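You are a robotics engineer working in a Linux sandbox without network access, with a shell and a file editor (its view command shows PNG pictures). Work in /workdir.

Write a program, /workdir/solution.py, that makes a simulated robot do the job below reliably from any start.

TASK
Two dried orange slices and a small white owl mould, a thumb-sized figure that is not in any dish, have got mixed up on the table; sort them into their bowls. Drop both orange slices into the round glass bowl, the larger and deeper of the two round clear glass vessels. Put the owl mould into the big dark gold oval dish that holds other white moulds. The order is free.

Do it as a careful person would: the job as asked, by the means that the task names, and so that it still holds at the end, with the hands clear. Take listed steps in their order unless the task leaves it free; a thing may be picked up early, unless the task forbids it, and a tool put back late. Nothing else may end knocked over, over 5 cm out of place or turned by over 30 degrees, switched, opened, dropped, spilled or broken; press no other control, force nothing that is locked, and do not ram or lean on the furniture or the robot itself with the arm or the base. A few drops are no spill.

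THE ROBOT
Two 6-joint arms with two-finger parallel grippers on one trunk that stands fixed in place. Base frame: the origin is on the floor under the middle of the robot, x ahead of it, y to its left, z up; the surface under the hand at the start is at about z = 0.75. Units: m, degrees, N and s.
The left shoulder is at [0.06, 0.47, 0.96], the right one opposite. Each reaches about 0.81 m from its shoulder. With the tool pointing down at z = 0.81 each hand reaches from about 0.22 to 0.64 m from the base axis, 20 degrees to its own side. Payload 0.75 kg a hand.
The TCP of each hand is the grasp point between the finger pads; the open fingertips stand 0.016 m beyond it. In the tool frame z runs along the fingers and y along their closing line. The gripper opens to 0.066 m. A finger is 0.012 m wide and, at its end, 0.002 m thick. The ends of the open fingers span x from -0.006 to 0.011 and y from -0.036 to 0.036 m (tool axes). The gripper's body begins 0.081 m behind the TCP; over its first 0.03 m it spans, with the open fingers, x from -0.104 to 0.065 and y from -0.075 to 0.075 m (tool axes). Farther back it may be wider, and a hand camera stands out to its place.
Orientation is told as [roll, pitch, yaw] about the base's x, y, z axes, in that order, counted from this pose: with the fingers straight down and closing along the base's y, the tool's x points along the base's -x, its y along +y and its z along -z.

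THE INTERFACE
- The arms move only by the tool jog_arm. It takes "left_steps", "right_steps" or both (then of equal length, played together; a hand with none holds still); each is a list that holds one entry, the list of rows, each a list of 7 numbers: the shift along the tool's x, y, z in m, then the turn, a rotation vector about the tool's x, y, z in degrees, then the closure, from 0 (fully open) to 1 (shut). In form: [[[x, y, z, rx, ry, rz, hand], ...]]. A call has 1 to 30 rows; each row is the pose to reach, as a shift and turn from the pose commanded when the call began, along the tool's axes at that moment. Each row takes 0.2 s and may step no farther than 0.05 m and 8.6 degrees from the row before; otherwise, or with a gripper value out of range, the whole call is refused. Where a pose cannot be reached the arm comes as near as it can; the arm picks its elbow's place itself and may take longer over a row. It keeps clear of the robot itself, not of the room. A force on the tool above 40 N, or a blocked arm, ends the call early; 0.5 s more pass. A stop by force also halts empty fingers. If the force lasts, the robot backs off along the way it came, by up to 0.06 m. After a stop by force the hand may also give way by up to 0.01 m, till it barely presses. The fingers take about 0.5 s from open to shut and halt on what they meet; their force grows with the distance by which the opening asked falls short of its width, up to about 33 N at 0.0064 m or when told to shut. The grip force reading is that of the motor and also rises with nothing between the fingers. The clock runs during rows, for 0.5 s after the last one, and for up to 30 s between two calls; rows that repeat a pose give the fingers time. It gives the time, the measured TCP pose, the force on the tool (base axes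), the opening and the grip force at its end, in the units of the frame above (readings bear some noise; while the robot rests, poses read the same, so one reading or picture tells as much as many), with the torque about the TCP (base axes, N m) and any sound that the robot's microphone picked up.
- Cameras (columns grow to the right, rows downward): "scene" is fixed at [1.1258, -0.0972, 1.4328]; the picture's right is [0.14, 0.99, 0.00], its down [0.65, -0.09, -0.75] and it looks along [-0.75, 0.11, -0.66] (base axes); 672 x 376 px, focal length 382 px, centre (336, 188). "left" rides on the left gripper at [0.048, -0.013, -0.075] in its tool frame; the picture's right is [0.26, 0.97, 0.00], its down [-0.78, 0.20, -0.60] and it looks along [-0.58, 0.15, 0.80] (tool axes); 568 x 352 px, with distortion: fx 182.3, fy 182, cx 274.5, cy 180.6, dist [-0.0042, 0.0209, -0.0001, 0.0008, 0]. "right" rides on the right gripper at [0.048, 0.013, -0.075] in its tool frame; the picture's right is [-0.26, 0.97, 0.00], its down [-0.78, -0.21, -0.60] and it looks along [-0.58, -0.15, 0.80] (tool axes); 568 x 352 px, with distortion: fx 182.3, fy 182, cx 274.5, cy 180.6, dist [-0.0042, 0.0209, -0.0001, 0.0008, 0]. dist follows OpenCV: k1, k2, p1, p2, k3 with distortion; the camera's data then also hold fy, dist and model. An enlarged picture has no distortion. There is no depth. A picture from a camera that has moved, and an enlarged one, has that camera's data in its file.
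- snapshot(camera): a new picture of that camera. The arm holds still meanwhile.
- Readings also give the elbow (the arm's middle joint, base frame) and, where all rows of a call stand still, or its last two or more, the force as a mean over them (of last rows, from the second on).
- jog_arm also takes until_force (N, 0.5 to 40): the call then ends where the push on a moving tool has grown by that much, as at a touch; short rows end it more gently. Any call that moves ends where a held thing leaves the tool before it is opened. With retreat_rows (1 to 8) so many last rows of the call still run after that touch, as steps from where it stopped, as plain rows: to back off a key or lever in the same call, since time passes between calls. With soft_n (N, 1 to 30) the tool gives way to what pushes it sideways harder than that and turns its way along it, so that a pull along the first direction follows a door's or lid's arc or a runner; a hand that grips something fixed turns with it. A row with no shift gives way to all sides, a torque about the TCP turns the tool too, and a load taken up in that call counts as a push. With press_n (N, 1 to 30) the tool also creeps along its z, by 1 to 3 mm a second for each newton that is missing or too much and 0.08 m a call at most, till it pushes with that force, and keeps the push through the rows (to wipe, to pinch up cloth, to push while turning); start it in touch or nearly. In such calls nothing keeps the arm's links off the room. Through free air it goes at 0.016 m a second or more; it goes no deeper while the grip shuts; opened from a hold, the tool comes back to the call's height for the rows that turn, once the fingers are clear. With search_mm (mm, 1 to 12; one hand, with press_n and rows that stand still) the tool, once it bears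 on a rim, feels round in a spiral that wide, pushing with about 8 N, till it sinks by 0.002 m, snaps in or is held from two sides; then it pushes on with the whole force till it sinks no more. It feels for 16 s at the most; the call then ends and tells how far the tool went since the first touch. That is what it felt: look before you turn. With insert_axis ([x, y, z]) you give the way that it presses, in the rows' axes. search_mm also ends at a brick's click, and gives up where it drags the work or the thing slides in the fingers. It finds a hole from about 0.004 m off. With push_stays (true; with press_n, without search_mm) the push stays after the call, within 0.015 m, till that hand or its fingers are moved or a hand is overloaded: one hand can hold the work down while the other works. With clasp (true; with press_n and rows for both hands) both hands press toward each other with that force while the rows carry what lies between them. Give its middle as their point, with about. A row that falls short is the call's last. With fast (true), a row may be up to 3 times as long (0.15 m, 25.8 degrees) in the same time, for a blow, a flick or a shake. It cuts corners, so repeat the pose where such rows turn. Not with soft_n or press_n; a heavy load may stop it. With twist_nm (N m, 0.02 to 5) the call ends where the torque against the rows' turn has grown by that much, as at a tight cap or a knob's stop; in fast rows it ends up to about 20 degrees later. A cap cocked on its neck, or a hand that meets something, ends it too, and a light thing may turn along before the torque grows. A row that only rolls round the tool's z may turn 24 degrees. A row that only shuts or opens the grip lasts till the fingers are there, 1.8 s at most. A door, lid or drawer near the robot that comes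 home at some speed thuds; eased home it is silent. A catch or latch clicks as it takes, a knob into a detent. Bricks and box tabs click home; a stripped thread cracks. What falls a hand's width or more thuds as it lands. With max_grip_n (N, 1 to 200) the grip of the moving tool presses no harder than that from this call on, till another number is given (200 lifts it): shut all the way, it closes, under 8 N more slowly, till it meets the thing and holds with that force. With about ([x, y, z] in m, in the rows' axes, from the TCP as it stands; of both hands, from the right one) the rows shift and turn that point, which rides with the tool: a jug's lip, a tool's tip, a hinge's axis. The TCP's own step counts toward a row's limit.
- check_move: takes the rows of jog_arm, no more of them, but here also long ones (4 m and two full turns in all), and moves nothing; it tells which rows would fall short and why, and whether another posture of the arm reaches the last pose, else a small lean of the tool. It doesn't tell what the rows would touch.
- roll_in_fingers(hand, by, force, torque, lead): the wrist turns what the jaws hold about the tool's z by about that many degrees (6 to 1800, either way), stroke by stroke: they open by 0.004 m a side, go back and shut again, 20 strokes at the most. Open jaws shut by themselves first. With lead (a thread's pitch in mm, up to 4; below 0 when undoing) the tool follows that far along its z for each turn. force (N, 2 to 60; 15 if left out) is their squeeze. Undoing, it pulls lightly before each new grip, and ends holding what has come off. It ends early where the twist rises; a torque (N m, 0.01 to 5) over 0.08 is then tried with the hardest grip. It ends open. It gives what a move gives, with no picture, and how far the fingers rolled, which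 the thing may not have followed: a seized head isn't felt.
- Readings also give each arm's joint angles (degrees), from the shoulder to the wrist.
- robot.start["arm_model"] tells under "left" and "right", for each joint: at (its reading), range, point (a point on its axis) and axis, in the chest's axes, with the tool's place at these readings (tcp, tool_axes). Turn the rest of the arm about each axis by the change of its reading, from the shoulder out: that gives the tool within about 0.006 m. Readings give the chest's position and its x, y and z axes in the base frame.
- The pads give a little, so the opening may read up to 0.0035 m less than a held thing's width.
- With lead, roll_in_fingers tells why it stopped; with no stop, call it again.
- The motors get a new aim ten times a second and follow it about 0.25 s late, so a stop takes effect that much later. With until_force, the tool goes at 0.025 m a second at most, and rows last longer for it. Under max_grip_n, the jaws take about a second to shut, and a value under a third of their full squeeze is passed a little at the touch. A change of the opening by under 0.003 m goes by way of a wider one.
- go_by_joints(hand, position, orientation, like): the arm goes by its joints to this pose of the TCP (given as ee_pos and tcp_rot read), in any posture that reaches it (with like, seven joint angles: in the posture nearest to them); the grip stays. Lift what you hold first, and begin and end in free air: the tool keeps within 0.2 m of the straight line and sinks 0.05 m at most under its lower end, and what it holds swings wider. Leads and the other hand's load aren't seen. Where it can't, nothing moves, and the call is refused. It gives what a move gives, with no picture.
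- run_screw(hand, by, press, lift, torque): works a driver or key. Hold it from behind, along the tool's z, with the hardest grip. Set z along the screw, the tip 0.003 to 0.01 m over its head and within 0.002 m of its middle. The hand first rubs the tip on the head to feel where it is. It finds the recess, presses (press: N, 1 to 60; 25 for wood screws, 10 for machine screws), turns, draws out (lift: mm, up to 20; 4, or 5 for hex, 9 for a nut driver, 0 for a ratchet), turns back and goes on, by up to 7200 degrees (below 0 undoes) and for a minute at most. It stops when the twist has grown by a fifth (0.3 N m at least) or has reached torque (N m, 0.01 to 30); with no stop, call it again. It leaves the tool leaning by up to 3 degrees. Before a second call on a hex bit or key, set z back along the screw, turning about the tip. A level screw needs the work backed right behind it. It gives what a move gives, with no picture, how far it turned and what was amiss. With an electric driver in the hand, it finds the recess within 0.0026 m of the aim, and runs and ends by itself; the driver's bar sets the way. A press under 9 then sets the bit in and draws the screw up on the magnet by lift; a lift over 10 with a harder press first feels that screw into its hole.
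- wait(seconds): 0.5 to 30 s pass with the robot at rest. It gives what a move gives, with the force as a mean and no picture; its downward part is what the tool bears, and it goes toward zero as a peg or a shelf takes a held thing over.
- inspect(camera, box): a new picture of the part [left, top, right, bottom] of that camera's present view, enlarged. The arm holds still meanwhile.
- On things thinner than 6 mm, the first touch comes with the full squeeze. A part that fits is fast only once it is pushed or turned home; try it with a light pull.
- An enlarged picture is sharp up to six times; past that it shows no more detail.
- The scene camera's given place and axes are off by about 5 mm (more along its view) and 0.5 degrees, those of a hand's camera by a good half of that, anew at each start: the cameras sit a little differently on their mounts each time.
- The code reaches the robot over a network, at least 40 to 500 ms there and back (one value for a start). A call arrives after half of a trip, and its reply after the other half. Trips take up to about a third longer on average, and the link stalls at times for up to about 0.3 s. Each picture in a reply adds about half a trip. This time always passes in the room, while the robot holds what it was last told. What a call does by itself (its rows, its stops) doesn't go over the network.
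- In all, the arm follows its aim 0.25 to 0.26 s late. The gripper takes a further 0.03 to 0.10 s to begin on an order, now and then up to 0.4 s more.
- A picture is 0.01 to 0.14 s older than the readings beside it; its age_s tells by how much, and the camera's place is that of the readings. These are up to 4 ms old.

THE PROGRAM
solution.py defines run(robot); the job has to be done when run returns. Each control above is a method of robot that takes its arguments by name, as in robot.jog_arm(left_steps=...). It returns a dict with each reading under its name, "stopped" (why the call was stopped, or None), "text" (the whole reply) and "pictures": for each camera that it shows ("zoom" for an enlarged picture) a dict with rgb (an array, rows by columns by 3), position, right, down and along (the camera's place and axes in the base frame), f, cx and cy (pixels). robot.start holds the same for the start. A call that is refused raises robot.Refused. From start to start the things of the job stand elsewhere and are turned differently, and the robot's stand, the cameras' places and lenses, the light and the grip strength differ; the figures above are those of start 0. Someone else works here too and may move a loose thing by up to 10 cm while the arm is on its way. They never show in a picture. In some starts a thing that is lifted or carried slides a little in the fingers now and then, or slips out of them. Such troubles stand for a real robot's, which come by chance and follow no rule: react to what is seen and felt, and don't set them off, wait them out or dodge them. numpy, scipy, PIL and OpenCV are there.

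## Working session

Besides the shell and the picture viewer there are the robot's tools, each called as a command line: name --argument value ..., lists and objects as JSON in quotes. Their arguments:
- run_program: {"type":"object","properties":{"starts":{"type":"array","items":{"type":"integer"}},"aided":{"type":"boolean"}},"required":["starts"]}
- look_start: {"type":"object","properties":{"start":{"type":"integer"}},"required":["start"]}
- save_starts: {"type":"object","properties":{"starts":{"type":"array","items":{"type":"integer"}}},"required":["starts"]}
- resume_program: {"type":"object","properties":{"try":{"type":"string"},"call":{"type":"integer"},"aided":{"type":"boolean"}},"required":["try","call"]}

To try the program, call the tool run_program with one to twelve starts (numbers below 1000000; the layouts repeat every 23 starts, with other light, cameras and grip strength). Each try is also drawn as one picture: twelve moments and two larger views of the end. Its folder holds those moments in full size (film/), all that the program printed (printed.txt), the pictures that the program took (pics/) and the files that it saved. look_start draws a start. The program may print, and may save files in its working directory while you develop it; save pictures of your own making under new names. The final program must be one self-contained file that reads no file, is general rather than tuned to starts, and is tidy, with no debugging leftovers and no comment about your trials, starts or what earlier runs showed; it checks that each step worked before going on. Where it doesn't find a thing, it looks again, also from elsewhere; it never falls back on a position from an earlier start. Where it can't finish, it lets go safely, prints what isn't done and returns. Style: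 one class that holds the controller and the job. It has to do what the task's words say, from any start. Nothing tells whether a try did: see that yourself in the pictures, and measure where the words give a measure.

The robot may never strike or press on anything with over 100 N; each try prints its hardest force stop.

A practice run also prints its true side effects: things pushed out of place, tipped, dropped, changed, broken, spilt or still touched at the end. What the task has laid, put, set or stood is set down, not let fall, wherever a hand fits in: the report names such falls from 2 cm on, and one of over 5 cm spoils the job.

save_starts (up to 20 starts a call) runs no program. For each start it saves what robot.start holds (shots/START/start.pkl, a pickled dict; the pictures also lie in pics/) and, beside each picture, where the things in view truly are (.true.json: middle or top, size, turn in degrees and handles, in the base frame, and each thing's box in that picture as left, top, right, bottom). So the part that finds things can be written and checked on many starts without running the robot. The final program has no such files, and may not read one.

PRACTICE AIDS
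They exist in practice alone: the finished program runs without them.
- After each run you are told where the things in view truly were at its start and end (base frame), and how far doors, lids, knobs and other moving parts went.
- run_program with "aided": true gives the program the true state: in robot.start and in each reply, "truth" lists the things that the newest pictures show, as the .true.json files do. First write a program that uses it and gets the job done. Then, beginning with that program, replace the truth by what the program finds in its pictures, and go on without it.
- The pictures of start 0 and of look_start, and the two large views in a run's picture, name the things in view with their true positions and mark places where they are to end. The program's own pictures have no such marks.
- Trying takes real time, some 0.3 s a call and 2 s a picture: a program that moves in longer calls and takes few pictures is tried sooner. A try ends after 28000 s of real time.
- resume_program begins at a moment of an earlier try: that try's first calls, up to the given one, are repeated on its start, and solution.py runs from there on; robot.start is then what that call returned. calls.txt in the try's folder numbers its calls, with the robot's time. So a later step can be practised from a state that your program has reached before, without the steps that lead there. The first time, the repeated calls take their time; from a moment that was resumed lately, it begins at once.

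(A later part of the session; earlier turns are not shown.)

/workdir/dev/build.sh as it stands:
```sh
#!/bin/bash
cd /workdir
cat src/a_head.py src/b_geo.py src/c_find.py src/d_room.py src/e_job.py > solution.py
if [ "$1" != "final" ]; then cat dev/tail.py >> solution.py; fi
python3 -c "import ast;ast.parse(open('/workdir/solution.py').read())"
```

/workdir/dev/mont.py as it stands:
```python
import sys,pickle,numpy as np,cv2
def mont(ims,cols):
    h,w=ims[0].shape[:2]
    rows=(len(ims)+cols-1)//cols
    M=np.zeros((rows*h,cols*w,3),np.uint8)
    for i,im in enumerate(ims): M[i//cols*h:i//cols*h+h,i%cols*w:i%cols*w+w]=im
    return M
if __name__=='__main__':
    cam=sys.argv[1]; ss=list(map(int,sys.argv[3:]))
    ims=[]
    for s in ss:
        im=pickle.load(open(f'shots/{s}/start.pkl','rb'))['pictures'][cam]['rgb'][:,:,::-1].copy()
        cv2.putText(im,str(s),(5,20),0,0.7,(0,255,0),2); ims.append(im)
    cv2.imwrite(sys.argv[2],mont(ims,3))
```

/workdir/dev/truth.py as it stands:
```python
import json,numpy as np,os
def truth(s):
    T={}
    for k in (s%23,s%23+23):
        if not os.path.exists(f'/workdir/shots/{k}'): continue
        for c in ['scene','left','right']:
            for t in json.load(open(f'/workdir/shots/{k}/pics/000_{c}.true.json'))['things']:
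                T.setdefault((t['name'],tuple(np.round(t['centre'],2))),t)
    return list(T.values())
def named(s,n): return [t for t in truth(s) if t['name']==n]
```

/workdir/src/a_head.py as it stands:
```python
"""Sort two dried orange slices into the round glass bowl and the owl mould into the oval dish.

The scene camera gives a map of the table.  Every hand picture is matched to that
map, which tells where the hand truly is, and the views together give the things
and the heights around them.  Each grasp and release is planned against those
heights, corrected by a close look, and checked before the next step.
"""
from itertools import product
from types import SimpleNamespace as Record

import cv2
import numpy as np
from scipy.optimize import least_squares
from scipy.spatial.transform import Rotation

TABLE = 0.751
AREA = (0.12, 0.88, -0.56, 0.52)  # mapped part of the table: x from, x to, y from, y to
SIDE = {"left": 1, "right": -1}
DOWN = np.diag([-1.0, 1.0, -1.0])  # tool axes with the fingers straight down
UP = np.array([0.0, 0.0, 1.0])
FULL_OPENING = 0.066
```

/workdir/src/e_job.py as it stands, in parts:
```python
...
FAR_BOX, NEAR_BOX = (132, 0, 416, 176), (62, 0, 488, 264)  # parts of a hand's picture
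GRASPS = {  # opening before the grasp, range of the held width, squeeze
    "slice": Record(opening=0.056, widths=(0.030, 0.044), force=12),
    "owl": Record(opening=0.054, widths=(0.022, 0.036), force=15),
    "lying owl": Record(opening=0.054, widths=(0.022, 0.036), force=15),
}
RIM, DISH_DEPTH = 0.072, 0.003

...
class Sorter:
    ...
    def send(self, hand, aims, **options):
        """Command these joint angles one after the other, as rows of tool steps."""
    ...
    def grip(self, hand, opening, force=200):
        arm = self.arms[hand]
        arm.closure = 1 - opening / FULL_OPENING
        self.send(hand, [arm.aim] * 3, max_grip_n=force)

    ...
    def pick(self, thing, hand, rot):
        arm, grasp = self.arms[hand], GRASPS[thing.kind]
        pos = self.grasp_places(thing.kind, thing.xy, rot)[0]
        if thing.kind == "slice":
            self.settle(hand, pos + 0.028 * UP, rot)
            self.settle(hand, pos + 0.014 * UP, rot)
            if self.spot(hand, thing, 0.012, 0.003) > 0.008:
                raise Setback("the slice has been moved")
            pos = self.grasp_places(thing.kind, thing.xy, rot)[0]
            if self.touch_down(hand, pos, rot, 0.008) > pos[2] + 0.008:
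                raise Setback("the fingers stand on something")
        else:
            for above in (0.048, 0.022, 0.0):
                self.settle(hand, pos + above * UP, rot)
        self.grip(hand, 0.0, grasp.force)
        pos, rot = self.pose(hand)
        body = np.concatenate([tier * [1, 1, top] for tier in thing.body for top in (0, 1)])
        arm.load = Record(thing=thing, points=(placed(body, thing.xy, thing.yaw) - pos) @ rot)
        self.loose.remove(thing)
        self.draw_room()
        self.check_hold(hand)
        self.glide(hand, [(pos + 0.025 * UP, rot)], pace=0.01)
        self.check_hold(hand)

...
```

View /workdir/runs/008_start0/film.png

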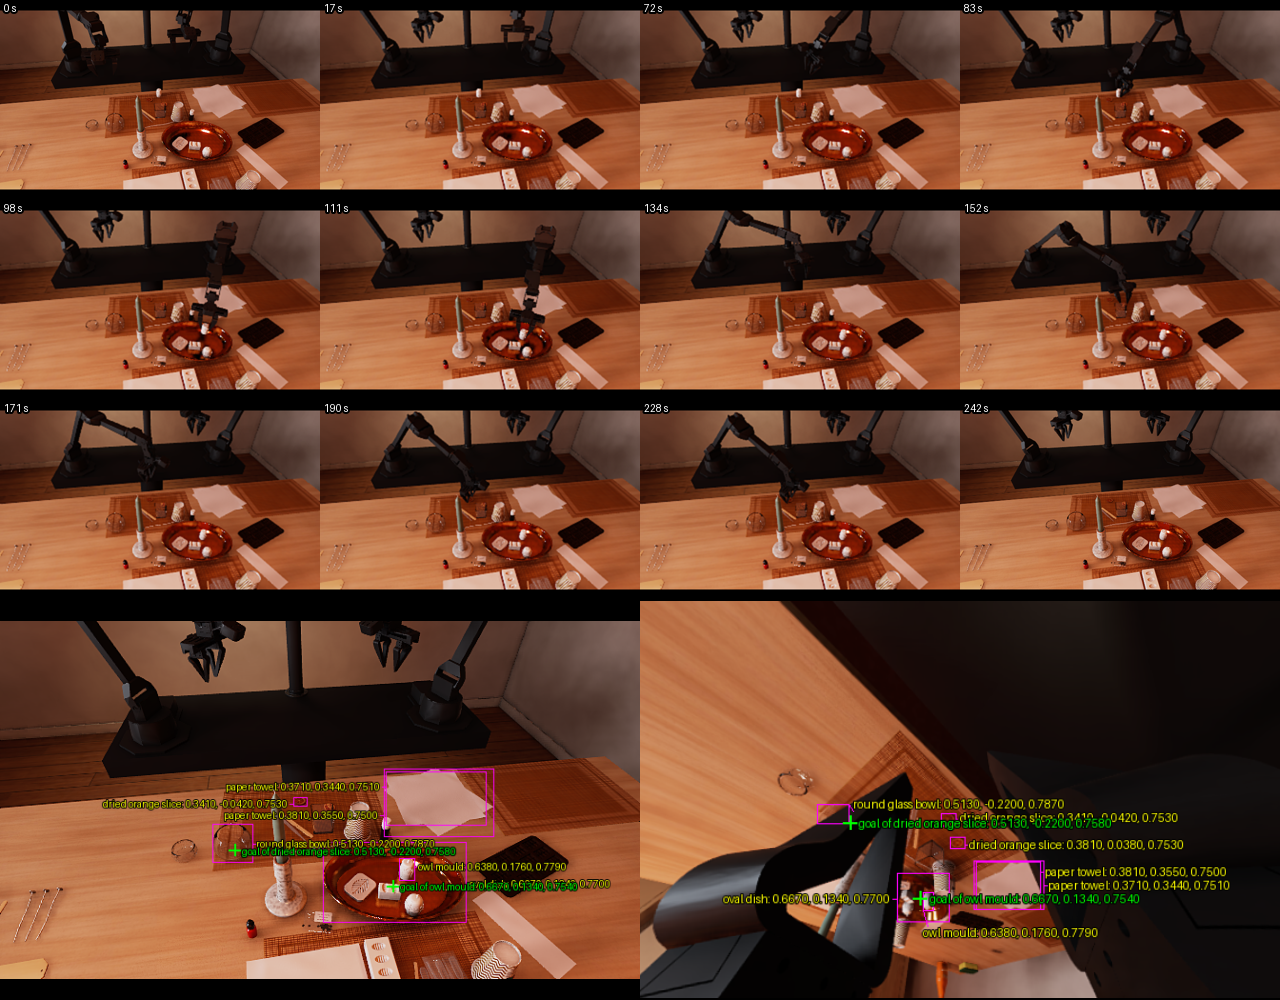

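```bash
cd /workdir && cat > dev/vw.py <<'EOF'
import sys,pickle,cv2,numpy as np
sys.path.insert(0,'/workdir/dev')
from mont import mont
V=pickle.load(open(f'/workdir/runs/{sys.argv[1]}/views.pkl','rb'))
ims=[]
for i in map(int,sys.argv[2:]):
    v=V[i]['view']; im=v.rgb[:,:,::-1].copy()
    if V[i]['hand']!='scene':
        c,_=cv2.findContours((v.mask==0).astype(np.uint8),cv2.RETR_LIST,cv2.CHAIN_APPROX_SIMPLE); cv2.drawContours(im,c,-1,(0,255,0),1)
    im=cv2.resize(im,(640,397)); cv2.putText(im,str(i),(5,20),0,0.7,(0,255,0),2); ims.append(im)
cv2.imwrite('/workdir/dev/a.png',mont(ims,min(len(ims),2 if len(ims)<=4 else 3)))
EOF
python3 dev/vw.py 008_start0 7 9 13 15 17 22; python3 - <<'EOF'
import sys; sys.path.insert(0,'/workdir/dev')
from truth import *
for n in ['dried orange slice','owl mould','place mat','round glass bowl']: print(named(0,n)[0])
EOF
sed -n 76,90p runs/008_start0/calls.txt | cut -c1-400
```

```text
{'name': 'dried orange slice', 'centre': [0.385, 0.033, 0.753], 'size': [0.041, 0.041, 0.004], 'yaw': -4.0, 'tilt': 0, 'foot_top_z': [0.751, 0.755], 'box': [339, 192, 352, 202]}
{'name': 'owl mould', 'centre': [0.305, 0.016, 0.779], 'size': [0.03, 0.03, 0.056], 'yaw': -7.0, 'tilt': 0, 'foot_top_z': [0.751, 0.807], 'box': [328, 164, 340, 183]}
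{'name': 'place mat', 'centre': [0.427, -0.051, 0.751], 'size': [0.45, 0.3, 0.001], 'yaw': -90.0, 'tilt': 0, 'foot_top_z': [0.75, 0.751], 'box': [220, 169, 410, 268]}
{'name': 'round glass bowl', 'centre': [0.523, -0.226, 0.787], 'size': [0.092, 0.092, 0.072], 'yaw': 76.0, 'tilt': 0, 'foot_top_z': [0.751, 0.823], 'box': [220, 216, 262, 256]}
76 146.9 s jog_arm
77 148.1 s jog_arm
78 149.3 s jog_arm
79 151.9 s jog_arm
80 153.8 s jog_arm
81 155.5 s jog_arm
82 157.9 s jog_arm
83 162.6 s jog_arm
84 163.5 s go_by_joints
85 163.7 s inspect
86 163.9 s inspect
87 164.1 s inspect
88 164.2 s inspect
89 164.4 s inspect
90 164.6 s inspect
```

View /workdir/dev/a.png

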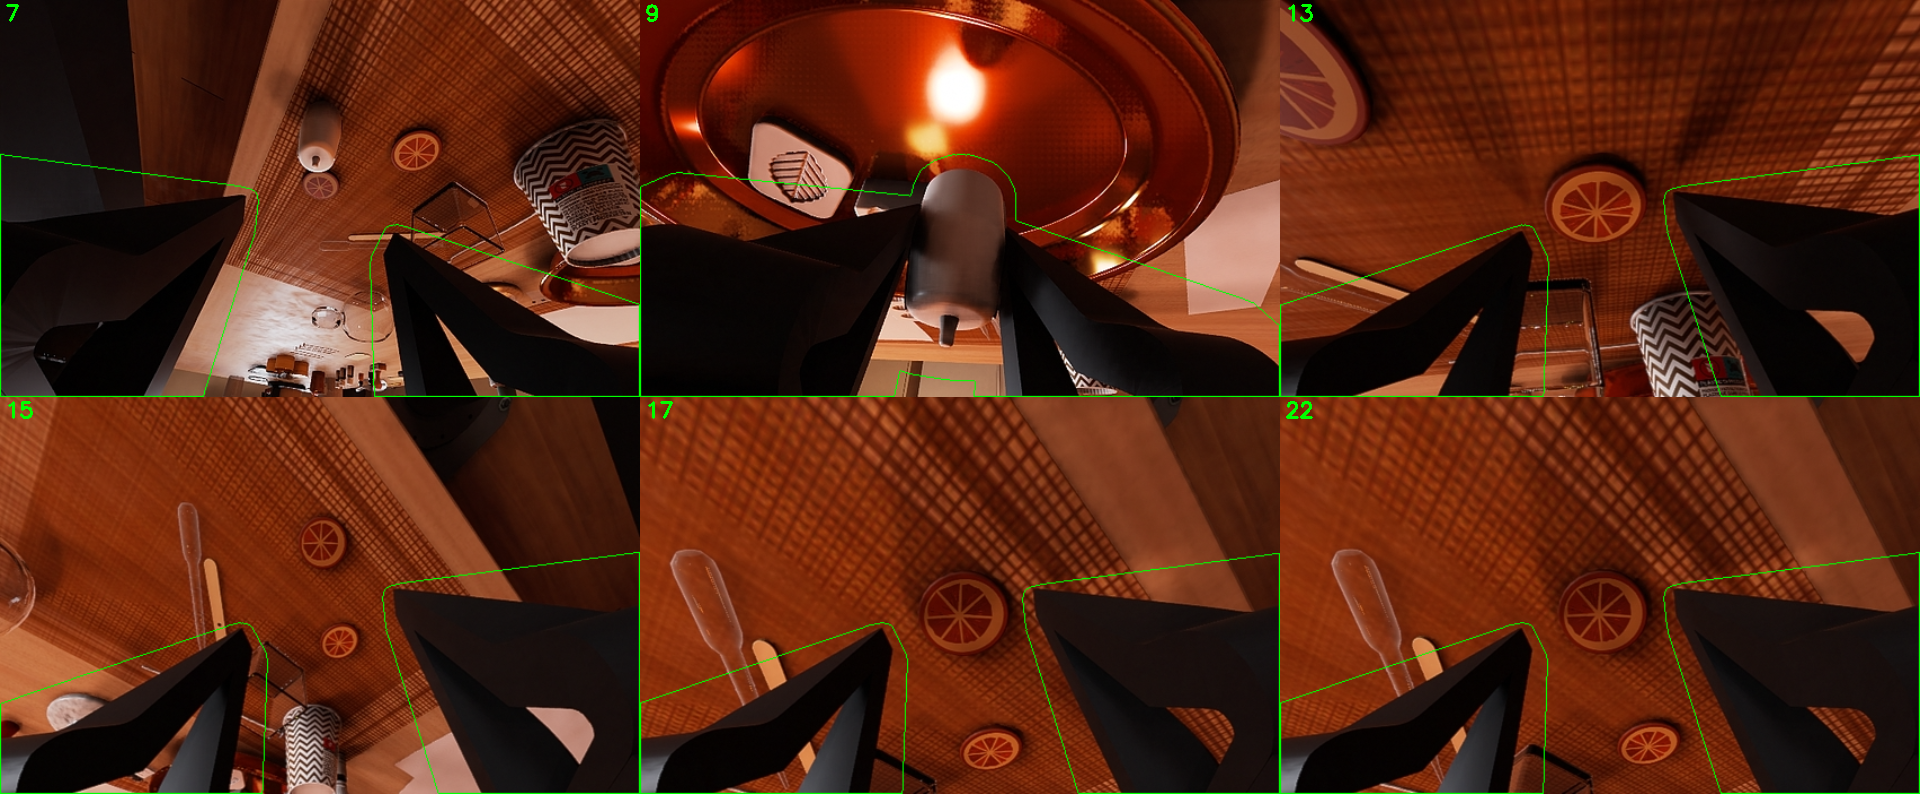

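```bash
cd /workdir && cat > solution.py <<'EOF'
import numpy as np, cv2
def run(robot):
    ims=[]
    def pic(tag,s):
        z=robot.inspect(camera='right',box=[190,60,380,178])
        im=z['pictures']['zoom']['rgb'][:,:,::-1].copy(); cv2.putText(im,tag,(5,20),0,0.7,(0,255,0),2); ims.append(im)
        t=[(q['centre'],q['tilt']) for q in z.get('truth',[]) if 'slice' in q['name']]
        print(tag,s['right_ee_pos'],s['right_gripper_width'],s['right_gripper_force'],s['right_ft_force'],t, s.get('sound'))
    pic('0',robot.start)
    for w in (48,44,40,36,32):
        s=robot.jog_arm(right_steps=[[[0,0,0,0,0,0,1-w/66]]*3],max_grip_n=4)
        pic(str(w),s)
    print(s['text'])
    s=robot.jog_arm(right_steps=[[[0,0,-0.003*k,0,0,0,1-w/66] for k in range(1,9)]]); pic('up',s)
    while len(ims)%3: ims.append(ims[0]*0)
    cv2.imwrite('m.png',np.vstack([np.hstack(ims[i:i+3]) for i in range(0,len(ims),3)]))
EOF
```

```text
(no output)
```

resume_program --try "008_start0" --call 78 --aided true

```text
start 0: the program ran to its end; ended at 161 s after 13 calls; force stops 0; side effects: mat is still touched; orange slice is still touched; picture: runs/009_start0/film.png
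truly, at the start (base frame, m): owl mould middle [0.305, 0.016, 0.779], turned -7.0 degrees; oval dish middle [0.667, 0.134, 0.77], turned -100.0 degrees; dried orange slice middle [0.385, 0.033, 0.753], turned -4.0 degrees; round glass bowl middle [0.523, -0.226, 0.787], turned 76.0 degrees; dried orange slice middle [0.334, -0.043, 0.753], turned 176.0 degrees; tealight glass middle [0.503, -0.34, 0.764], turned -90.0 degrees; taper candle middle [0.663, -0.103, 0.962], turned -90.0 degrees; pipette middle [0.444, -0.088, 0.758], turned 33.0 degrees; paper cup middle [0.492, 0.089, 0.796], turned 108.0 degrees; fragrance bottle cap middle [0.517, 0.154, 0.806], turned -98.0 degrees; wooden wick holder middle [0.448, -0.065, 0.752], turned 38.0 degrees; place mat middle [0.427, -0.051, 0.751], turned -90.0 degrees; square glass middle [0.46, 0.0, 0.78], turned -93.0 degrees; fragrance bottle middle [0.517, 0.154, 0.78], turned -98.0 degrees; candlestick middle [0.663, -0.103, 0.818], turned -60.0 degrees; paper towel middle [0.371, 0.344, 0.751], its own corners [[0.262, 0.233, 0.754], [0.478, 0.231, 0.753], [0.48, 0.456, 0.757], [0.264, 0.458, 0.754]], 100% lying open
truly, at the end (base frame, m): owl mould middle [0.638, 0.176, 0.779], turned 44.0 degrees; oval dish middle [0.667, 0.134, 0.77], turned -100.0 degrees; dried orange slice middle [0.379, 0.025, 0.754], turned -5.0 degrees; round glass bowl middle [0.523, -0.223, 0.787], turned 76.0 degrees; dried orange slice middle [0.335, -0.039, 0.753], turned 176.0 degrees; square glass middle [0.46, 0.004, 0.78], turned -93.0 degrees; place mat middle [0.427, -0.046, 0.751], turned -90.0 degrees; wooden wick holder middle [0.449, -0.061, 0.752], turned 38.0 degrees; pipette middle [0.444, -0.084, 0.758], turned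 33.0 degrees; paper cup middle [0.493, 0.092, 0.796], turned 108.0 degrees; long candle wick middle [0.533, -0.012, 0.757], turned -85.0 degrees; fragrance bottle middle [0.518, 0.157, 0.78], turned -98.0 degrees; fragrance bottle cap middle [0.518, 0.157, 0.806], turned -98.0 degrees; leaf mould middle [0.658, 0.065, 0.755], turned -50.0 degrees; candlestick middle [0.663, -0.103, 0.818], turned -60.0 degrees; paper towel middle [0.371, 0.344, 0.751], its own corners [[0.262, 0.233, 0.754], [0.478, 0.231, 0.753], [0.48, 0.456, 0.757], [0.264, 0.458, 0.754]], 100% lying open
0 [0.3831, 0.0299, 0.7672] 0.056 0.0 [6.7, 15.3, 11.6] [([0.385, 0.033, 0.753], 0), ([0.334, -0.043, 0.753], 0)] None
48 [0.3841, 0.0292, 0.7675] 0.0481 1.1 [-0.6, 0.3, 8.0] [([0.386, 0.036, 0.753], 0), ([0.335, -0.04, 0.753], 0)] None
44 [0.3847, 0.0294, 0.7674] 0.044 1.7 [-0.2, 1.5, 8.0] [([0.387, 0.034, 0.753], 0), ([0.335, -0.039, 0.753], 0)] None
40 [0.3851, 0.0297, 0.7674] 0.0403 0.0 [3.2, 8.1, 6.8] [([0.387, 0.033, 0.753], 0), ([0.335, -0.039, 0.753], 0)] None
36 [0.3851, 0.0297, 0.7673] 0.0366 1.3 [6.4, 11.2, 8.5] [([0.387, 0.033, 0.753], 0), ([0.335, -0.039, 0.753], 0)] None
32 [0.385, 0.0297, 0.7673] 0.0361 2.0 [4.3, 7.0, 8.8] [([0.387, 0.033, 0.753], 0), ([0.335, -0.039, 0.753], 0)] None
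time_s: 158.4
left_ee_pos: [0.1395, 0.2508, 1.0584]
left_tcp_rot: [0.1, 0.5, -60.0]
left_ft_force: [-1.2, 1.7, 0.9]
left_mean force: [-0.59, 2.16, 0.24]
left_torque: [0.03, 0.0, -0.01]
left_gripper_width: 0.0429
left_gripper_force: 0.0
left_joint angles: [70.1, -23.5, 0.0, 113.7, 0.0, 90.4, 10.0]
left_elbow: [0.0406, 0.5321, 1.2585]
right_ee_pos: [0.385, 0.0297, 0.7673]
right_tcp_rot: [1.4, -16.8, 8.7]
right_ft_force: [4.3, 7.0, 8.8]
right_mean force: [4.25, 8.25, 9.0]
right_torque: [-0.39, 0.0, -0.05]
right_gripper_width: 0.0361
right_gripper_force: 2.0
right_joint angles: [61.0, 55.7, 0.0, 58.3, -15.0, 55.5, 59.4]
right_elbow: [0.1944, -0.2243, 1.0806]
right joints allow a turn about the tool's z of: [110.0, -230.0]
chest position: [-0.0002, -0.0001, 0.9601]
chest axes: [[1.0, 0.0, 0.0001], [0.0, 1.0, 0.0], [-0.0001, 0.0, 1.0]]
up [0.3774, 0.0217, 0.7679] 0.0361 2.6 [12.0, 19.6, -5.3] [([0.379, 0.025, 0.754], 1), ([0.335, -0.039, 0.753], 0)] None
```

View /workdir/runs/009_start0/m.png

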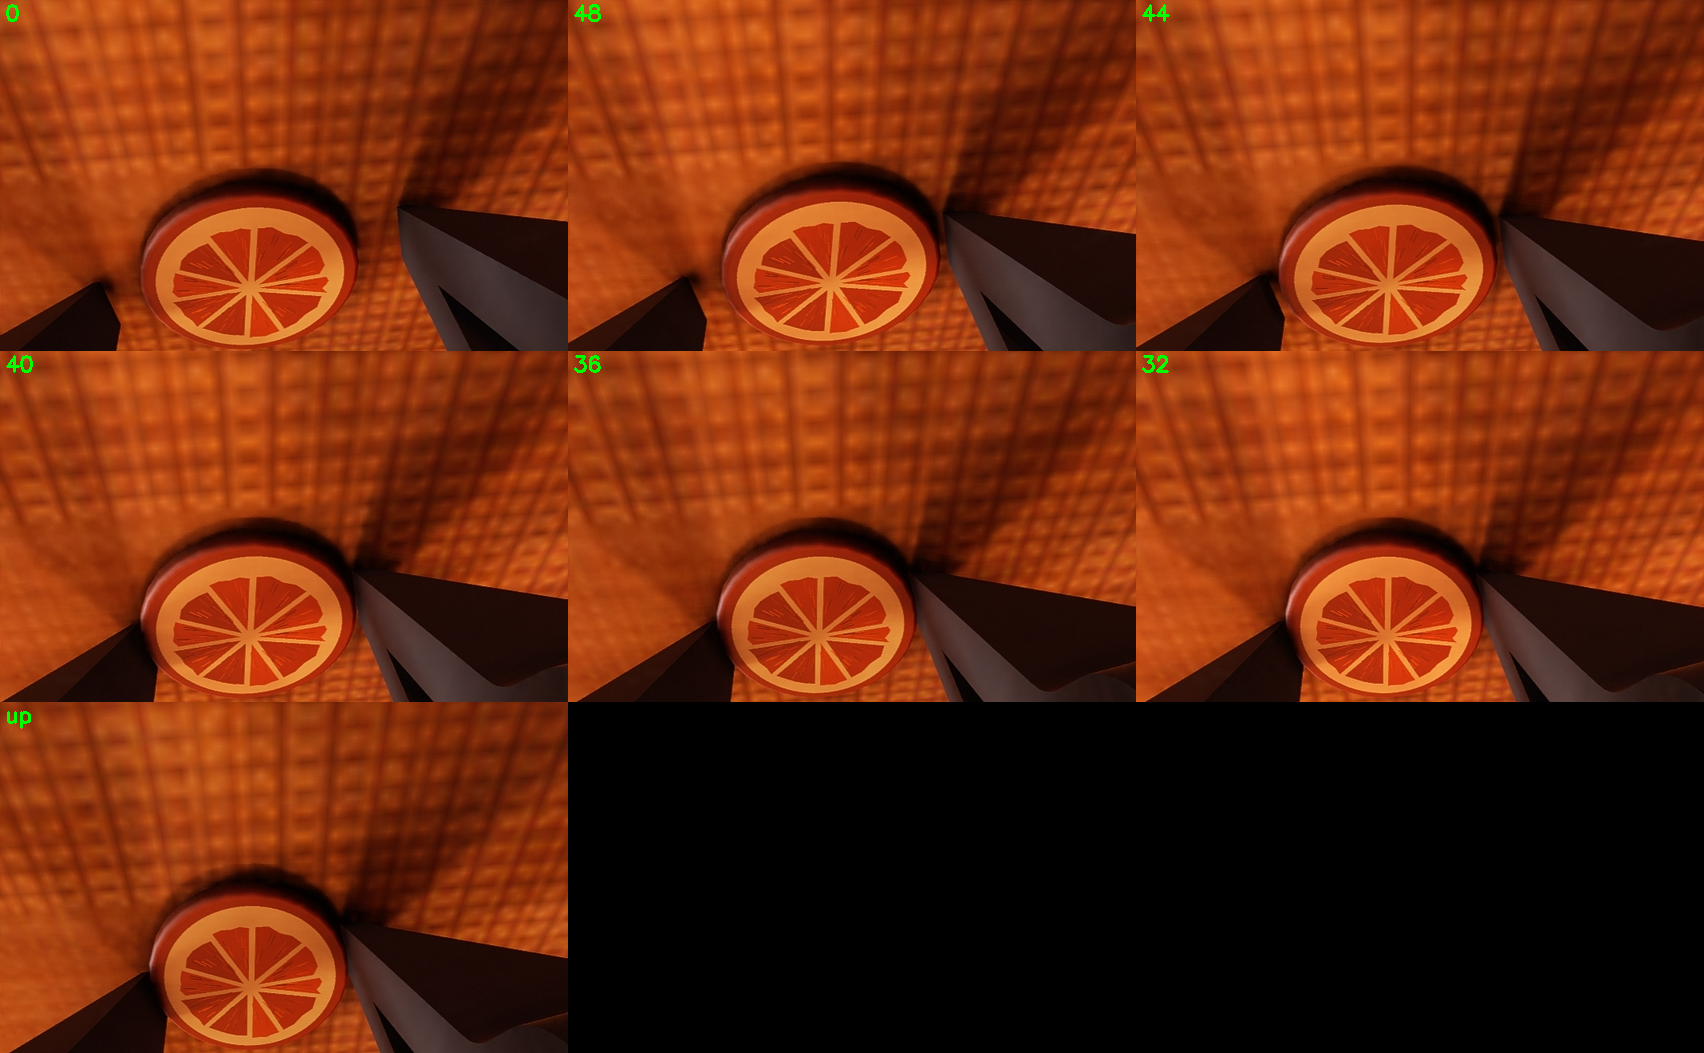

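```bash
cd /workdir && cat > solution.py <<'EOF'
import numpy as np, cv2
def run(robot):
    for f in (2,3,4,5,6):
        s=robot.jog_arm(right_steps=[[[0,0,0,0,0,0,1-20/66]]*6],max_grip_n=f)
        print(f,s['right_gripper_width'],s['right_gripper_force'],[k for k in s if 'sound' in k], s['text'].split('\n')[-1][:80])
        s=robot.wait(seconds=1)
        print(f,s['right_gripper_width'],s['right_gripper_force'])
EOF
```

```text
(no output)
```

resume_program --try "008_start0" --call 78

```text
start 0: the program ran to its end; ended at 171 s after 10 calls; force stops 0; side effects: mat is still touched; orange slice is still touched; picture: runs/010_start0/film.png
truly, at the start (base frame, m): owl mould middle [0.305, 0.016, 0.779], turned -7.0 degrees; oval dish middle [0.667, 0.134, 0.77], turned -100.0 degrees; dried orange slice middle [0.385, 0.033, 0.753], turned -4.0 degrees; round glass bowl middle [0.523, -0.226, 0.787], turned 76.0 degrees; dried orange slice middle [0.334, -0.043, 0.753], turned 176.0 degrees; tealight glass middle [0.503, -0.34, 0.764], turned -90.0 degrees; taper candle middle [0.663, -0.103, 0.962], turned -90.0 degrees; pipette middle [0.444, -0.088, 0.758], turned 33.0 degrees; paper cup middle [0.492, 0.089, 0.796], turned 108.0 degrees; fragrance bottle cap middle [0.517, 0.154, 0.806], turned -98.0 degrees; wooden wick holder middle [0.448, -0.065, 0.752], turned 38.0 degrees; place mat middle [0.427, -0.051, 0.751], turned -90.0 degrees; square glass middle [0.46, 0.0, 0.78], turned -93.0 degrees; fragrance bottle middle [0.517, 0.154, 0.78], turned -98.0 degrees; candlestick middle [0.663, -0.103, 0.818], turned -60.0 degrees; paper towel middle [0.371, 0.344, 0.751], its own corners [[0.262, 0.233, 0.754],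 [0.478, 0.231, 0.753], [0.48, 0.456, 0.757], [0.264, 0.458, 0.754]], 100% lying open
truly, at the end (base frame, m): owl mould middle [0.638, 0.176, 0.779], turned 44.0 degrees; oval dish middle [0.667, 0.134, 0.77], turned -100.0 degrees; dried orange slice middle [0.387, 0.034, 0.753], turned -4.0 degrees; round glass bowl middle [0.523, -0.222, 0.787], turned 76.0 degrees; dried orange slice middle [0.335, -0.039, 0.753], turned 176.0 degrees; square glass middle [0.46, 0.004, 0.78], turned -93.0 degrees; place mat middle [0.428, -0.046, 0.751], turned -90.0 degrees; wooden wick holder middle [0.449, -0.061, 0.752], turned 38.0 degrees; paper cup middle [0.493, 0.093, 0.796], turned 108.0 degrees; pipette middle [0.445, -0.084, 0.758], turned 33.0 degrees; long candle wick middle [0.533, -0.012, 0.757], turned -85.0 degrees; fragrance bottle middle [0.518, 0.158, 0.78], turned -98.0 degrees; fragrance bottle cap middle [0.518, 0.158, 0.806], turned -98.0 degrees; leaf mould middle [0.658, 0.065, 0.755], turned -50.0 degrees; candlestick middle [0.663, -0.103, 0.818], turned -60.0 degrees; paper towel middle [0.371, 0.344, 0.751], its own corners [[0.262, 0.233, 0.754], [0.478, 0.231, 0.753], [0.48, 0.456, 0.757], [0.264, 0.458, 0.754]], 100% lying open
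2 0.0535 1.8 [] chest axes: [[1.0, 0.0, 0.0001], [0.0, 1.0, 0.0], [-0.0001, 0.0, 1.0]]
2 0.0535 2.2
3 0.0465 1.8 [] chest axes: [[1.0, 0.0, 0.0001], [0.0, 1.0, 0.0], [-0.0001, 0.0, 1.0]]
3 0.0465 2.6
4 0.0367 2.5 [] chest axes: [[1.0, 0.0, 0.0001], [0.0, 1.0, 0.0], [-0.0001, 0.0, 1.0]]
4 0.0364 2.4
5 0.0363 2.6 [] chest axes: [[1.0, 0.0, 0.0001], [0.0, 1.0, 0.0], [-0.0001, 0.0, 1.0]]
5 0.0363 3.2
6 0.0344 3.9 [] chest axes: [[1.0, 0.0, 0.0001], [0.0, 1.0, 0.0], [-0.0001, 0.0, 1.0]]
6 0.0344 3.2
```

```bash
cd /workdir && ls runs | tail -4 && cat > solution.py <<'EOF'
import numpy as np, cv2
def run(robot):
    for f in (8,):
        s=robot.jog_arm(right_steps=[[[0,0,0,0,0,0,1-20/66]]*6],max_grip_n=f)
        print(f,s['right_gripper_width'],s['right_gripper_force'])
        s=robot.wait(seconds=3)
        print(f,s['right_gripper_width'],s['right_gripper_force'])
    s=robot.jog_arm(right_steps=[[[0,0,-0.003*k,0,0,0,1-20/66] for k in range(1,25)]])
    print(s['right_ee_pos'],s['right_gripper_width'],s['right_gripper_force'])
EOF
```

```text
007_start9
008_start0
009_start0
010_start0
```

resume_program --try "008_start0" --call 78

```text
start 0: the program ran to its end; ended at 161 s after 3 calls; force stops 0; side effects: orange slice is still touched; picture: runs/011_start0/film.png
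truly, at the start (base frame, m): owl mould middle [0.305, 0.016, 0.779], turned -7.0 degrees; oval dish middle [0.667, 0.134, 0.77], turned -100.0 degrees; dried orange slice middle [0.385, 0.033, 0.753], turned -4.0 degrees; round glass bowl middle [0.523, -0.226, 0.787], turned 76.0 degrees; dried orange slice middle [0.334, -0.043, 0.753], turned 176.0 degrees; tealight glass middle [0.503, -0.34, 0.764], turned -90.0 degrees; taper candle middle [0.663, -0.103, 0.962], turned -90.0 degrees; pipette middle [0.444, -0.088, 0.758], turned 33.0 degrees; paper cup middle [0.492, 0.089, 0.796], turned 108.0 degrees; fragrance bottle cap middle [0.517, 0.154, 0.806], turned -98.0 degrees; wooden wick holder middle [0.448, -0.065, 0.752], turned 38.0 degrees; place mat middle [0.427, -0.051, 0.751], turned -90.0 degrees; square glass middle [0.46, 0.0, 0.78], turned -93.0 degrees; fragrance bottle middle [0.517, 0.154, 0.78], turned -98.0 degrees; candlestick middle [0.663, -0.103, 0.818], turned -60.0 degrees; paper towel middle [0.371, 0.344, 0.751], its own corners [[0.262, 0.233, 0.754], [0.478, 0.231, 0.753], [0.48, 0.456, 0.757], [0.264, 0.458, 0.754]], 100% lying open
truly, at the end (base frame, m): owl mould middle [0.638, 0.176, 0.779], turned 44.0 degrees; oval dish middle [0.667, 0.134, 0.77], turned -100.0 degrees; dried orange slice middle [0.365, 0.02, 0.792], turned -2.0 degrees; round glass bowl middle [0.523, -0.224, 0.787], turned 76.0 degrees; dried orange slice middle [0.334, -0.04, 0.753], turned 176.0 degrees; square glass middle [0.46, 0.003, 0.78], turned -93.0 degrees; place mat middle [0.427, -0.048, 0.751], turned -90.0 degrees; wooden wick holder middle [0.448, -0.063, 0.752], turned 38.0 degrees; pipette middle [0.444, -0.086, 0.758], turned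 33.0 degrees; paper cup middle [0.492, 0.091, 0.796], turned 108.0 degrees; long candle wick middle [0.532, -0.014, 0.757], turned -85.0 degrees; fragrance bottle cap middle [0.517, 0.156, 0.806], turned -98.0 degrees; fragrance bottle middle [0.517, 0.156, 0.78], turned -98.0 degrees; leaf mould middle [0.658, 0.065, 0.755], turned -50.0 degrees; candlestick middle [0.663, -0.103, 0.818], turned -60.0 degrees; paper towel middle [0.371, 0.344, 0.751], its own corners [[0.262, 0.233, 0.754], [0.478, 0.231, 0.753], [0.48, 0.456, 0.757], [0.264, 0.458, 0.754]], 100% lying open
8 0.0328 6.5
8 0.0325 5.8
[0.3624, 0.0174, 0.8064] 0.0328 5.4
```

```bash
cd /workdir && python3 - <<'EOF'
import re
p='src/e_job.py'; s=open(p).read()
s=s.replace('''GRASPS = {  # opening before the grasp, range of the held width, squeeze
    "slice": Record(opening=0.056, widths=(0.030, 0.044), force=12),
    "owl": Record(opening=0.054, widths=(0.022, 0.036), force=15),
    "lying owl": Record(opening=0.054, widths=(0.022, 0.036), force=15),
}
RIM, DISH_DEPTH = 0.072, 0.003''','''GRASPS = {  # opening before the grasp, opening asked for, range of the held width, squeeze
    "slice": Record(opening=0.054, shut=0.029, widths=(0.0305, 0.040), force=6),
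    "owl": Record(opening=0.052, shut=0.015, widths=(0.022, 0.036), force=15),
    "lying owl": Record(opening=0.052, shut=0.015, widths=(0.022, 0.036), force=15),
}
RIM, DISH_DEPTH = 0.072, 0.001''')
s=s.replace("self.grip(hand, 0.0, grasp.force)","self.grip(hand, grasp.shut, grasp.force)")
s=s.replace("self.send(hand, [arm.aim] * 3, max_grip_n=force)","self.send(hand, [arm.aim] * 5, max_grip_n=force)")
open(p,'w').write(s)
EOF
dev/build.sh
```

```text
(no output)
```

run_program --starts '[0,1,2,3]'

```text
start 0: the program ran to its end; ended at 338 s after 206 calls; force stops 0; side effects: none; picture: runs/012_start0/film.png
truly, at the start (base frame, m): owl mould middle [0.305, 0.016, 0.779], turned -7.0 degrees; oval dish middle [0.667, 0.134, 0.77], turned -100.0 degrees; dried orange slice middle [0.385, 0.033, 0.753], turned -4.0 degrees; round glass bowl middle [0.523, -0.226, 0.787], turned 76.0 degrees; dried orange slice middle [0.334, -0.043, 0.753], turned 176.0 degrees; tealight glass middle [0.503, -0.34, 0.764], turned -90.0 degrees; taper candle middle [0.663, -0.103, 0.962], turned -90.0 degrees; pipette middle [0.444, -0.088, 0.758], turned 33.0 degrees; paper cup middle [0.492, 0.089, 0.796], turned 108.0 degrees; fragrance bottle cap middle [0.517, 0.154, 0.806], turned -98.0 degrees; wooden wick holder middle [0.448, -0.065, 0.752], turned 38.0 degrees; place mat middle [0.427, -0.051, 0.751], turned -90.0 degrees; square glass middle [0.46, 0.0, 0.78], turned -93.0 degrees; fragrance bottle middle [0.517, 0.154, 0.78], turned -98.0 degrees; candlestick middle [0.663, -0.103, 0.818], turned -60.0 degrees; paper towel middle [0.371, 0.344, 0.751], its own corners [[0.262, 0.233, 0.754], [0.478, 0.231, 0.753], [0.48, 0.456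, 0.757], [0.264, 0.458, 0.754]], 100% lying open
truly, at the end (base frame, m): owl mould middle [0.641, 0.194, 0.779], turned -10.0 degrees; oval dish middle [0.667, 0.134, 0.77], turned -100.0 degrees; dried orange slice middle [0.517, -0.219, 0.757], turned 17.0 degrees; round glass bowl middle [0.517, -0.218, 0.787], turned 76.0 degrees; dried orange slice middle [0.518, -0.216, 0.761], turned 148.0 degrees; paper towel middle [0.371, 0.344, 0.751], its own corners [[0.262, 0.233, 0.754], [0.478, 0.231, 0.753], [0.48, 0.456, 0.757], [0.264, 0.458, 0.754]], 100% lying open; paper towel middle [0.381, 0.355, 0.75], its own corners [[0.321, 0.212, 0.75], [0.527, 0.302, 0.75], [0.441, 0.499, 0.752], [0.235, 0.409, 0.748]], 100% lying open; pipette middle [0.44, -0.08, 0.758], turned 33.0 degrees
Trying again: the owl is no longer where it was
Trying again: the lying owl does not stay in its place
Trying again: the lying owl does not stay in its place
Trying again: the lying owl does not stay in its place

start 1: the program ran to its end; ended at 214 s after 137 calls; force stops 0; side effects: none; picture: runs/012_start1/film.png
truly, at the start (base frame, m): owl mould middle [0.32, 0.044, 0.779], turned -65.0 degrees; oval dish middle [0.589, 0.283, 0.77], turned -55.0 degrees; dried orange slice middle [0.461, -0.041, 0.753], turned -137.0 degrees; round glass bowl middle [0.611, -0.209, 0.787], turned 141.0 degrees; dried orange slice middle [0.385, -0.028, 0.753], turned 78.0 degrees; fragrance bottle cap middle [0.469, 0.191, 0.806], turned -53.0 degrees; paper cup middle [0.497, 0.128, 0.796], turned 153.0 degrees; fragrance bottle middle [0.469, 0.191, 0.78], turned -53.0 degrees; paper towel middle [0.231, 0.223, 0.751], its own corners [[0.233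, 0.068, 0.754], [0.387, 0.219, 0.753], [0.229, 0.378, 0.757], [0.075, 0.228, 0.754]], 100% lying open; paper towel middle [0.23, 0.238, 0.75], its own corners [[0.289, 0.094, 0.75], [0.371, 0.303, 0.75], [0.171, 0.382, 0.752], [0.089, 0.173, 0.748]], 100% lying open; square glass middle [0.537, 0.042, 0.78], turned -48.0 degrees; place mat middle [0.55, -0.017, 0.751], turned -45.0 degrees; pipette middle [0.588, -0.031, 0.758], turned 78.0 degrees; long candle wick middle [0.6, 0.082, 0.757], turned -40.0 degrees; wooden wick holder middle [0.575, -0.012, 0.752], turned 83.0 degrees; leaf mould middle [0.631, 0.228, 0.755], turned -5.0 degrees
truly, at the end (base frame, m): owl mould middle [0.544, 0.282, 0.779], turned 24.0 degrees; oval dish middle [0.589, 0.283, 0.77], turned -55.0 degrees; dried orange slice middle [0.609, -0.208, 0.757], turned -5.0 degrees; round glass bowl middle [0.612, -0.207, 0.787], turned 141.0 degrees; dried orange slice middle [0.638, -0.196, 0.771], turned 110.0 degrees; paper towel middle [0.23, 0.238, 0.75], its own corners [[0.289, 0.094, 0.75], [0.371, 0.303, 0.75], [0.171, 0.382, 0.752], [0.089, 0.173, 0.748]], 100% lying open; paper towel middle [0.231, 0.223, 0.751], its own corners [[0.233, 0.068, 0.754], [0.387, 0.219, 0.753], [0.229, 0.378, 0.757], [0.075, 0.228, 0.754]], 100% lying open; place mat middle [0.001, 0.494, 0.751], turned -45.0 degrees; fragrance bottle cap middle [0.471, 0.194, 0.806], turned -53.0 degrees; fragrance bottle middle [0.471, 0.194, 0.78], turned -53.0 degrees; chocolate bar mould middle [0.346, 0.499, 0.753], turned -25.0 degrees
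Trying again: the bowl is no longer where it was
Trying again: the bowl is no longer where it was

start 2: the program ran to its end; ended at 231 s after 128 calls; force stops 0; side effects: none; picture: runs/012_start2/film.png
truly, at the start (base frame, m): owl mould middle [0.244, 0.052, 0.779], turned 97.0 degrees; oval dish middle [0.617, 0.084, 0.77], turned -100.0 degrees; dried orange slice middle [0.246, -0.074, 0.753], turned 67.0 degrees; round glass bowl middle [0.458, -0.274, 0.787], turned -1.0 degrees; dried orange slice middle [0.249, -0.145, 0.753], turned -19.0 degrees; fragrance bottle cap middle [0.467, 0.104, 0.806], turned -98.0 degrees; paper cup middle [0.442, 0.039, 0.796], turned 108.0 degrees; fragrance bottle middle [0.467, 0.104, 0.78], turned -98.0 degrees; taper candle middle [0.613, -0.153, 0.962], turned -90.0 degrees; square glass middle [0.41, -0.05, 0.78], turned -93.0 degrees; paper towel middle [0.321, 0.294, 0.751], its own corners [[0.212, 0.183, 0.754], [0.428, 0.181, 0.753], [0.43, 0.406, 0.757], [0.214, 0.408, 0.754]], 100% lying open; paper towel middle [0.331, 0.305, 0.75], its own corners [[0.271, 0.162, 0.75], [0.477, 0.252, 0.75], [0.391, 0.449, 0.752], [0.185, 0.359, 0.748]], 100% lying open; tealight glass middle [0.453, -0.39, 0.764], turned -90.0 degrees; long candle wick middle [0.482, -0.066, 0.757], turned -85.0 degrees; place mat middle [0.377, -0.101, 0.751], turned -90.0 degrees; pipette middle [0.394, -0.138, 0.758], turned 33.0 degrees
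truly, at the end (base frame, m): owl mould middle [0.588, 0.121, 0.779], turned 137.0 degrees; oval dish middle [0.617, 0.084, 0.77], turned -100.0 degrees; dried orange slice middle [0.456, -0.276, 0.757], turned 43.0 degrees; round glass bowl middle [0.455, -0.275, 0.787], turned -1.0 degrees; dried orange slice middle [0.451, -0.28, 0.761], turned 7.0 degrees; paper towel middle [0.321, 0.294, 0.751], its own corners [[0.212, 0.183, 0.754], [0.428, 0.181, 0.753], [0.43, 0.406, 0.757], [0.214, 0.408, 0.754]], 100% lying open; paper towel middle [0.331, 0.305, 0.75], its own corners [[0.271, 0.162, 0.75], [0.477, 0.252, 0.75], [0.391, 0.449, 0.752], [0.185, 0.359, 0.748]], 100% lying open; pipette middle [0.391, -0.139, 0.758], turned 33.0 degrees; place mat middle [0.374, -0.102, 0.751], turned -90.0 degrees; wooden wick holder middle [0.395, -0.116, 0.752], turned 39.0 degrees; fragrance bottle cap middle [0.463, 0.103, 0.806], turned -98.0 degrees; square glass middle [0.406, -0.05, 0.78], turned -92.0 degrees; paper cup middle [0.438, 0.038, 0.796], turned 108.0 degrees
Trying again: the bowl is no longer where it was

start 3: the program ran to its end; ended at 239 s after 132 calls; force stops 0; side effects: none; picture: runs/012_start3/film.png
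truly, at the start (base frame, m): owl mould middle [0.368, 0.112, 0.779], turned 96.0 degrees; oval dish middle [0.667, 0.184, 0.77], turned -100.0 degrees; dried orange slice middle [0.313, -0.047, 0.753], turned 62.0 degrees; round glass bowl middle [0.345, -0.172, 0.787], turned 160.0 degrees; dried orange slice middle [0.331, 0.024, 0.753], turned -132.0 degrees; paper cup middle [0.492, 0.139, 0.796], turned 108.0 degrees; square glass middle [0.46, 0.05, 0.78], turned -93.0 degrees; fragrance bottle cap middle [0.517, 0.204, 0.806], turned -98.0 degrees; pipette middle [0.444, -0.038, 0.758], turned 33.0 degrees; fragrance bottle middle [0.517, 0.204, 0.78], turned -98.0 degrees; place mat middle [0.427, -0.001, 0.751], turned -90.0 degrees; wooden wick holder middle [0.448, -0.015, 0.752], turned 38.0 degrees; taper candle middle [0.663, -0.053, 0.962], turned -90.0 degrees; long candle wick middle [0.532, 0.034, 0.757], turned -85.0 degrees; paper towel middle [0.371, 0.394, 0.751], its own corners [[0.262, 0.283, 0.754], [0.478, 0.281, 0.753], [0.48, 0.505, 0.757], [0.264, 0.508, 0.754]], 100% lying open; tealight glass middle [0.503, -0.29, 0.764], turned -90.0 degrees
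truly, at the end (base frame, m): owl mould middle [0.646, 0.219, 0.779], turned 78.0 degrees; oval dish middle [0.667, 0.184, 0.77], turned -100.0 degrees; dried orange slice middle [0.341, -0.17, 0.757], turned 49.0 degrees; round glass bowl middle [0.34, -0.168, 0.787], turned 159.0 degrees; dried orange slice middle [0.34, -0.17, 0.761], turned -145.0 degrees; paper towel middle [0.371, 0.394, 0.751], its own corners [[0.262, 0.283, 0.754], [0.478, 0.281, 0.753], [0.48, 0.505, 0.757], [0.264, 0.508, 0.754]], 100% lying open; paper towel middle [0.381, 0.405, 0.75], its own corners [[0.321, 0.262, 0.75], [0.527, 0.352, 0.75], [0.441, 0.549, 0.752], [0.235, 0.459, 0.748]], 100% lying open
Trying again: the owl is no longer where it was
```

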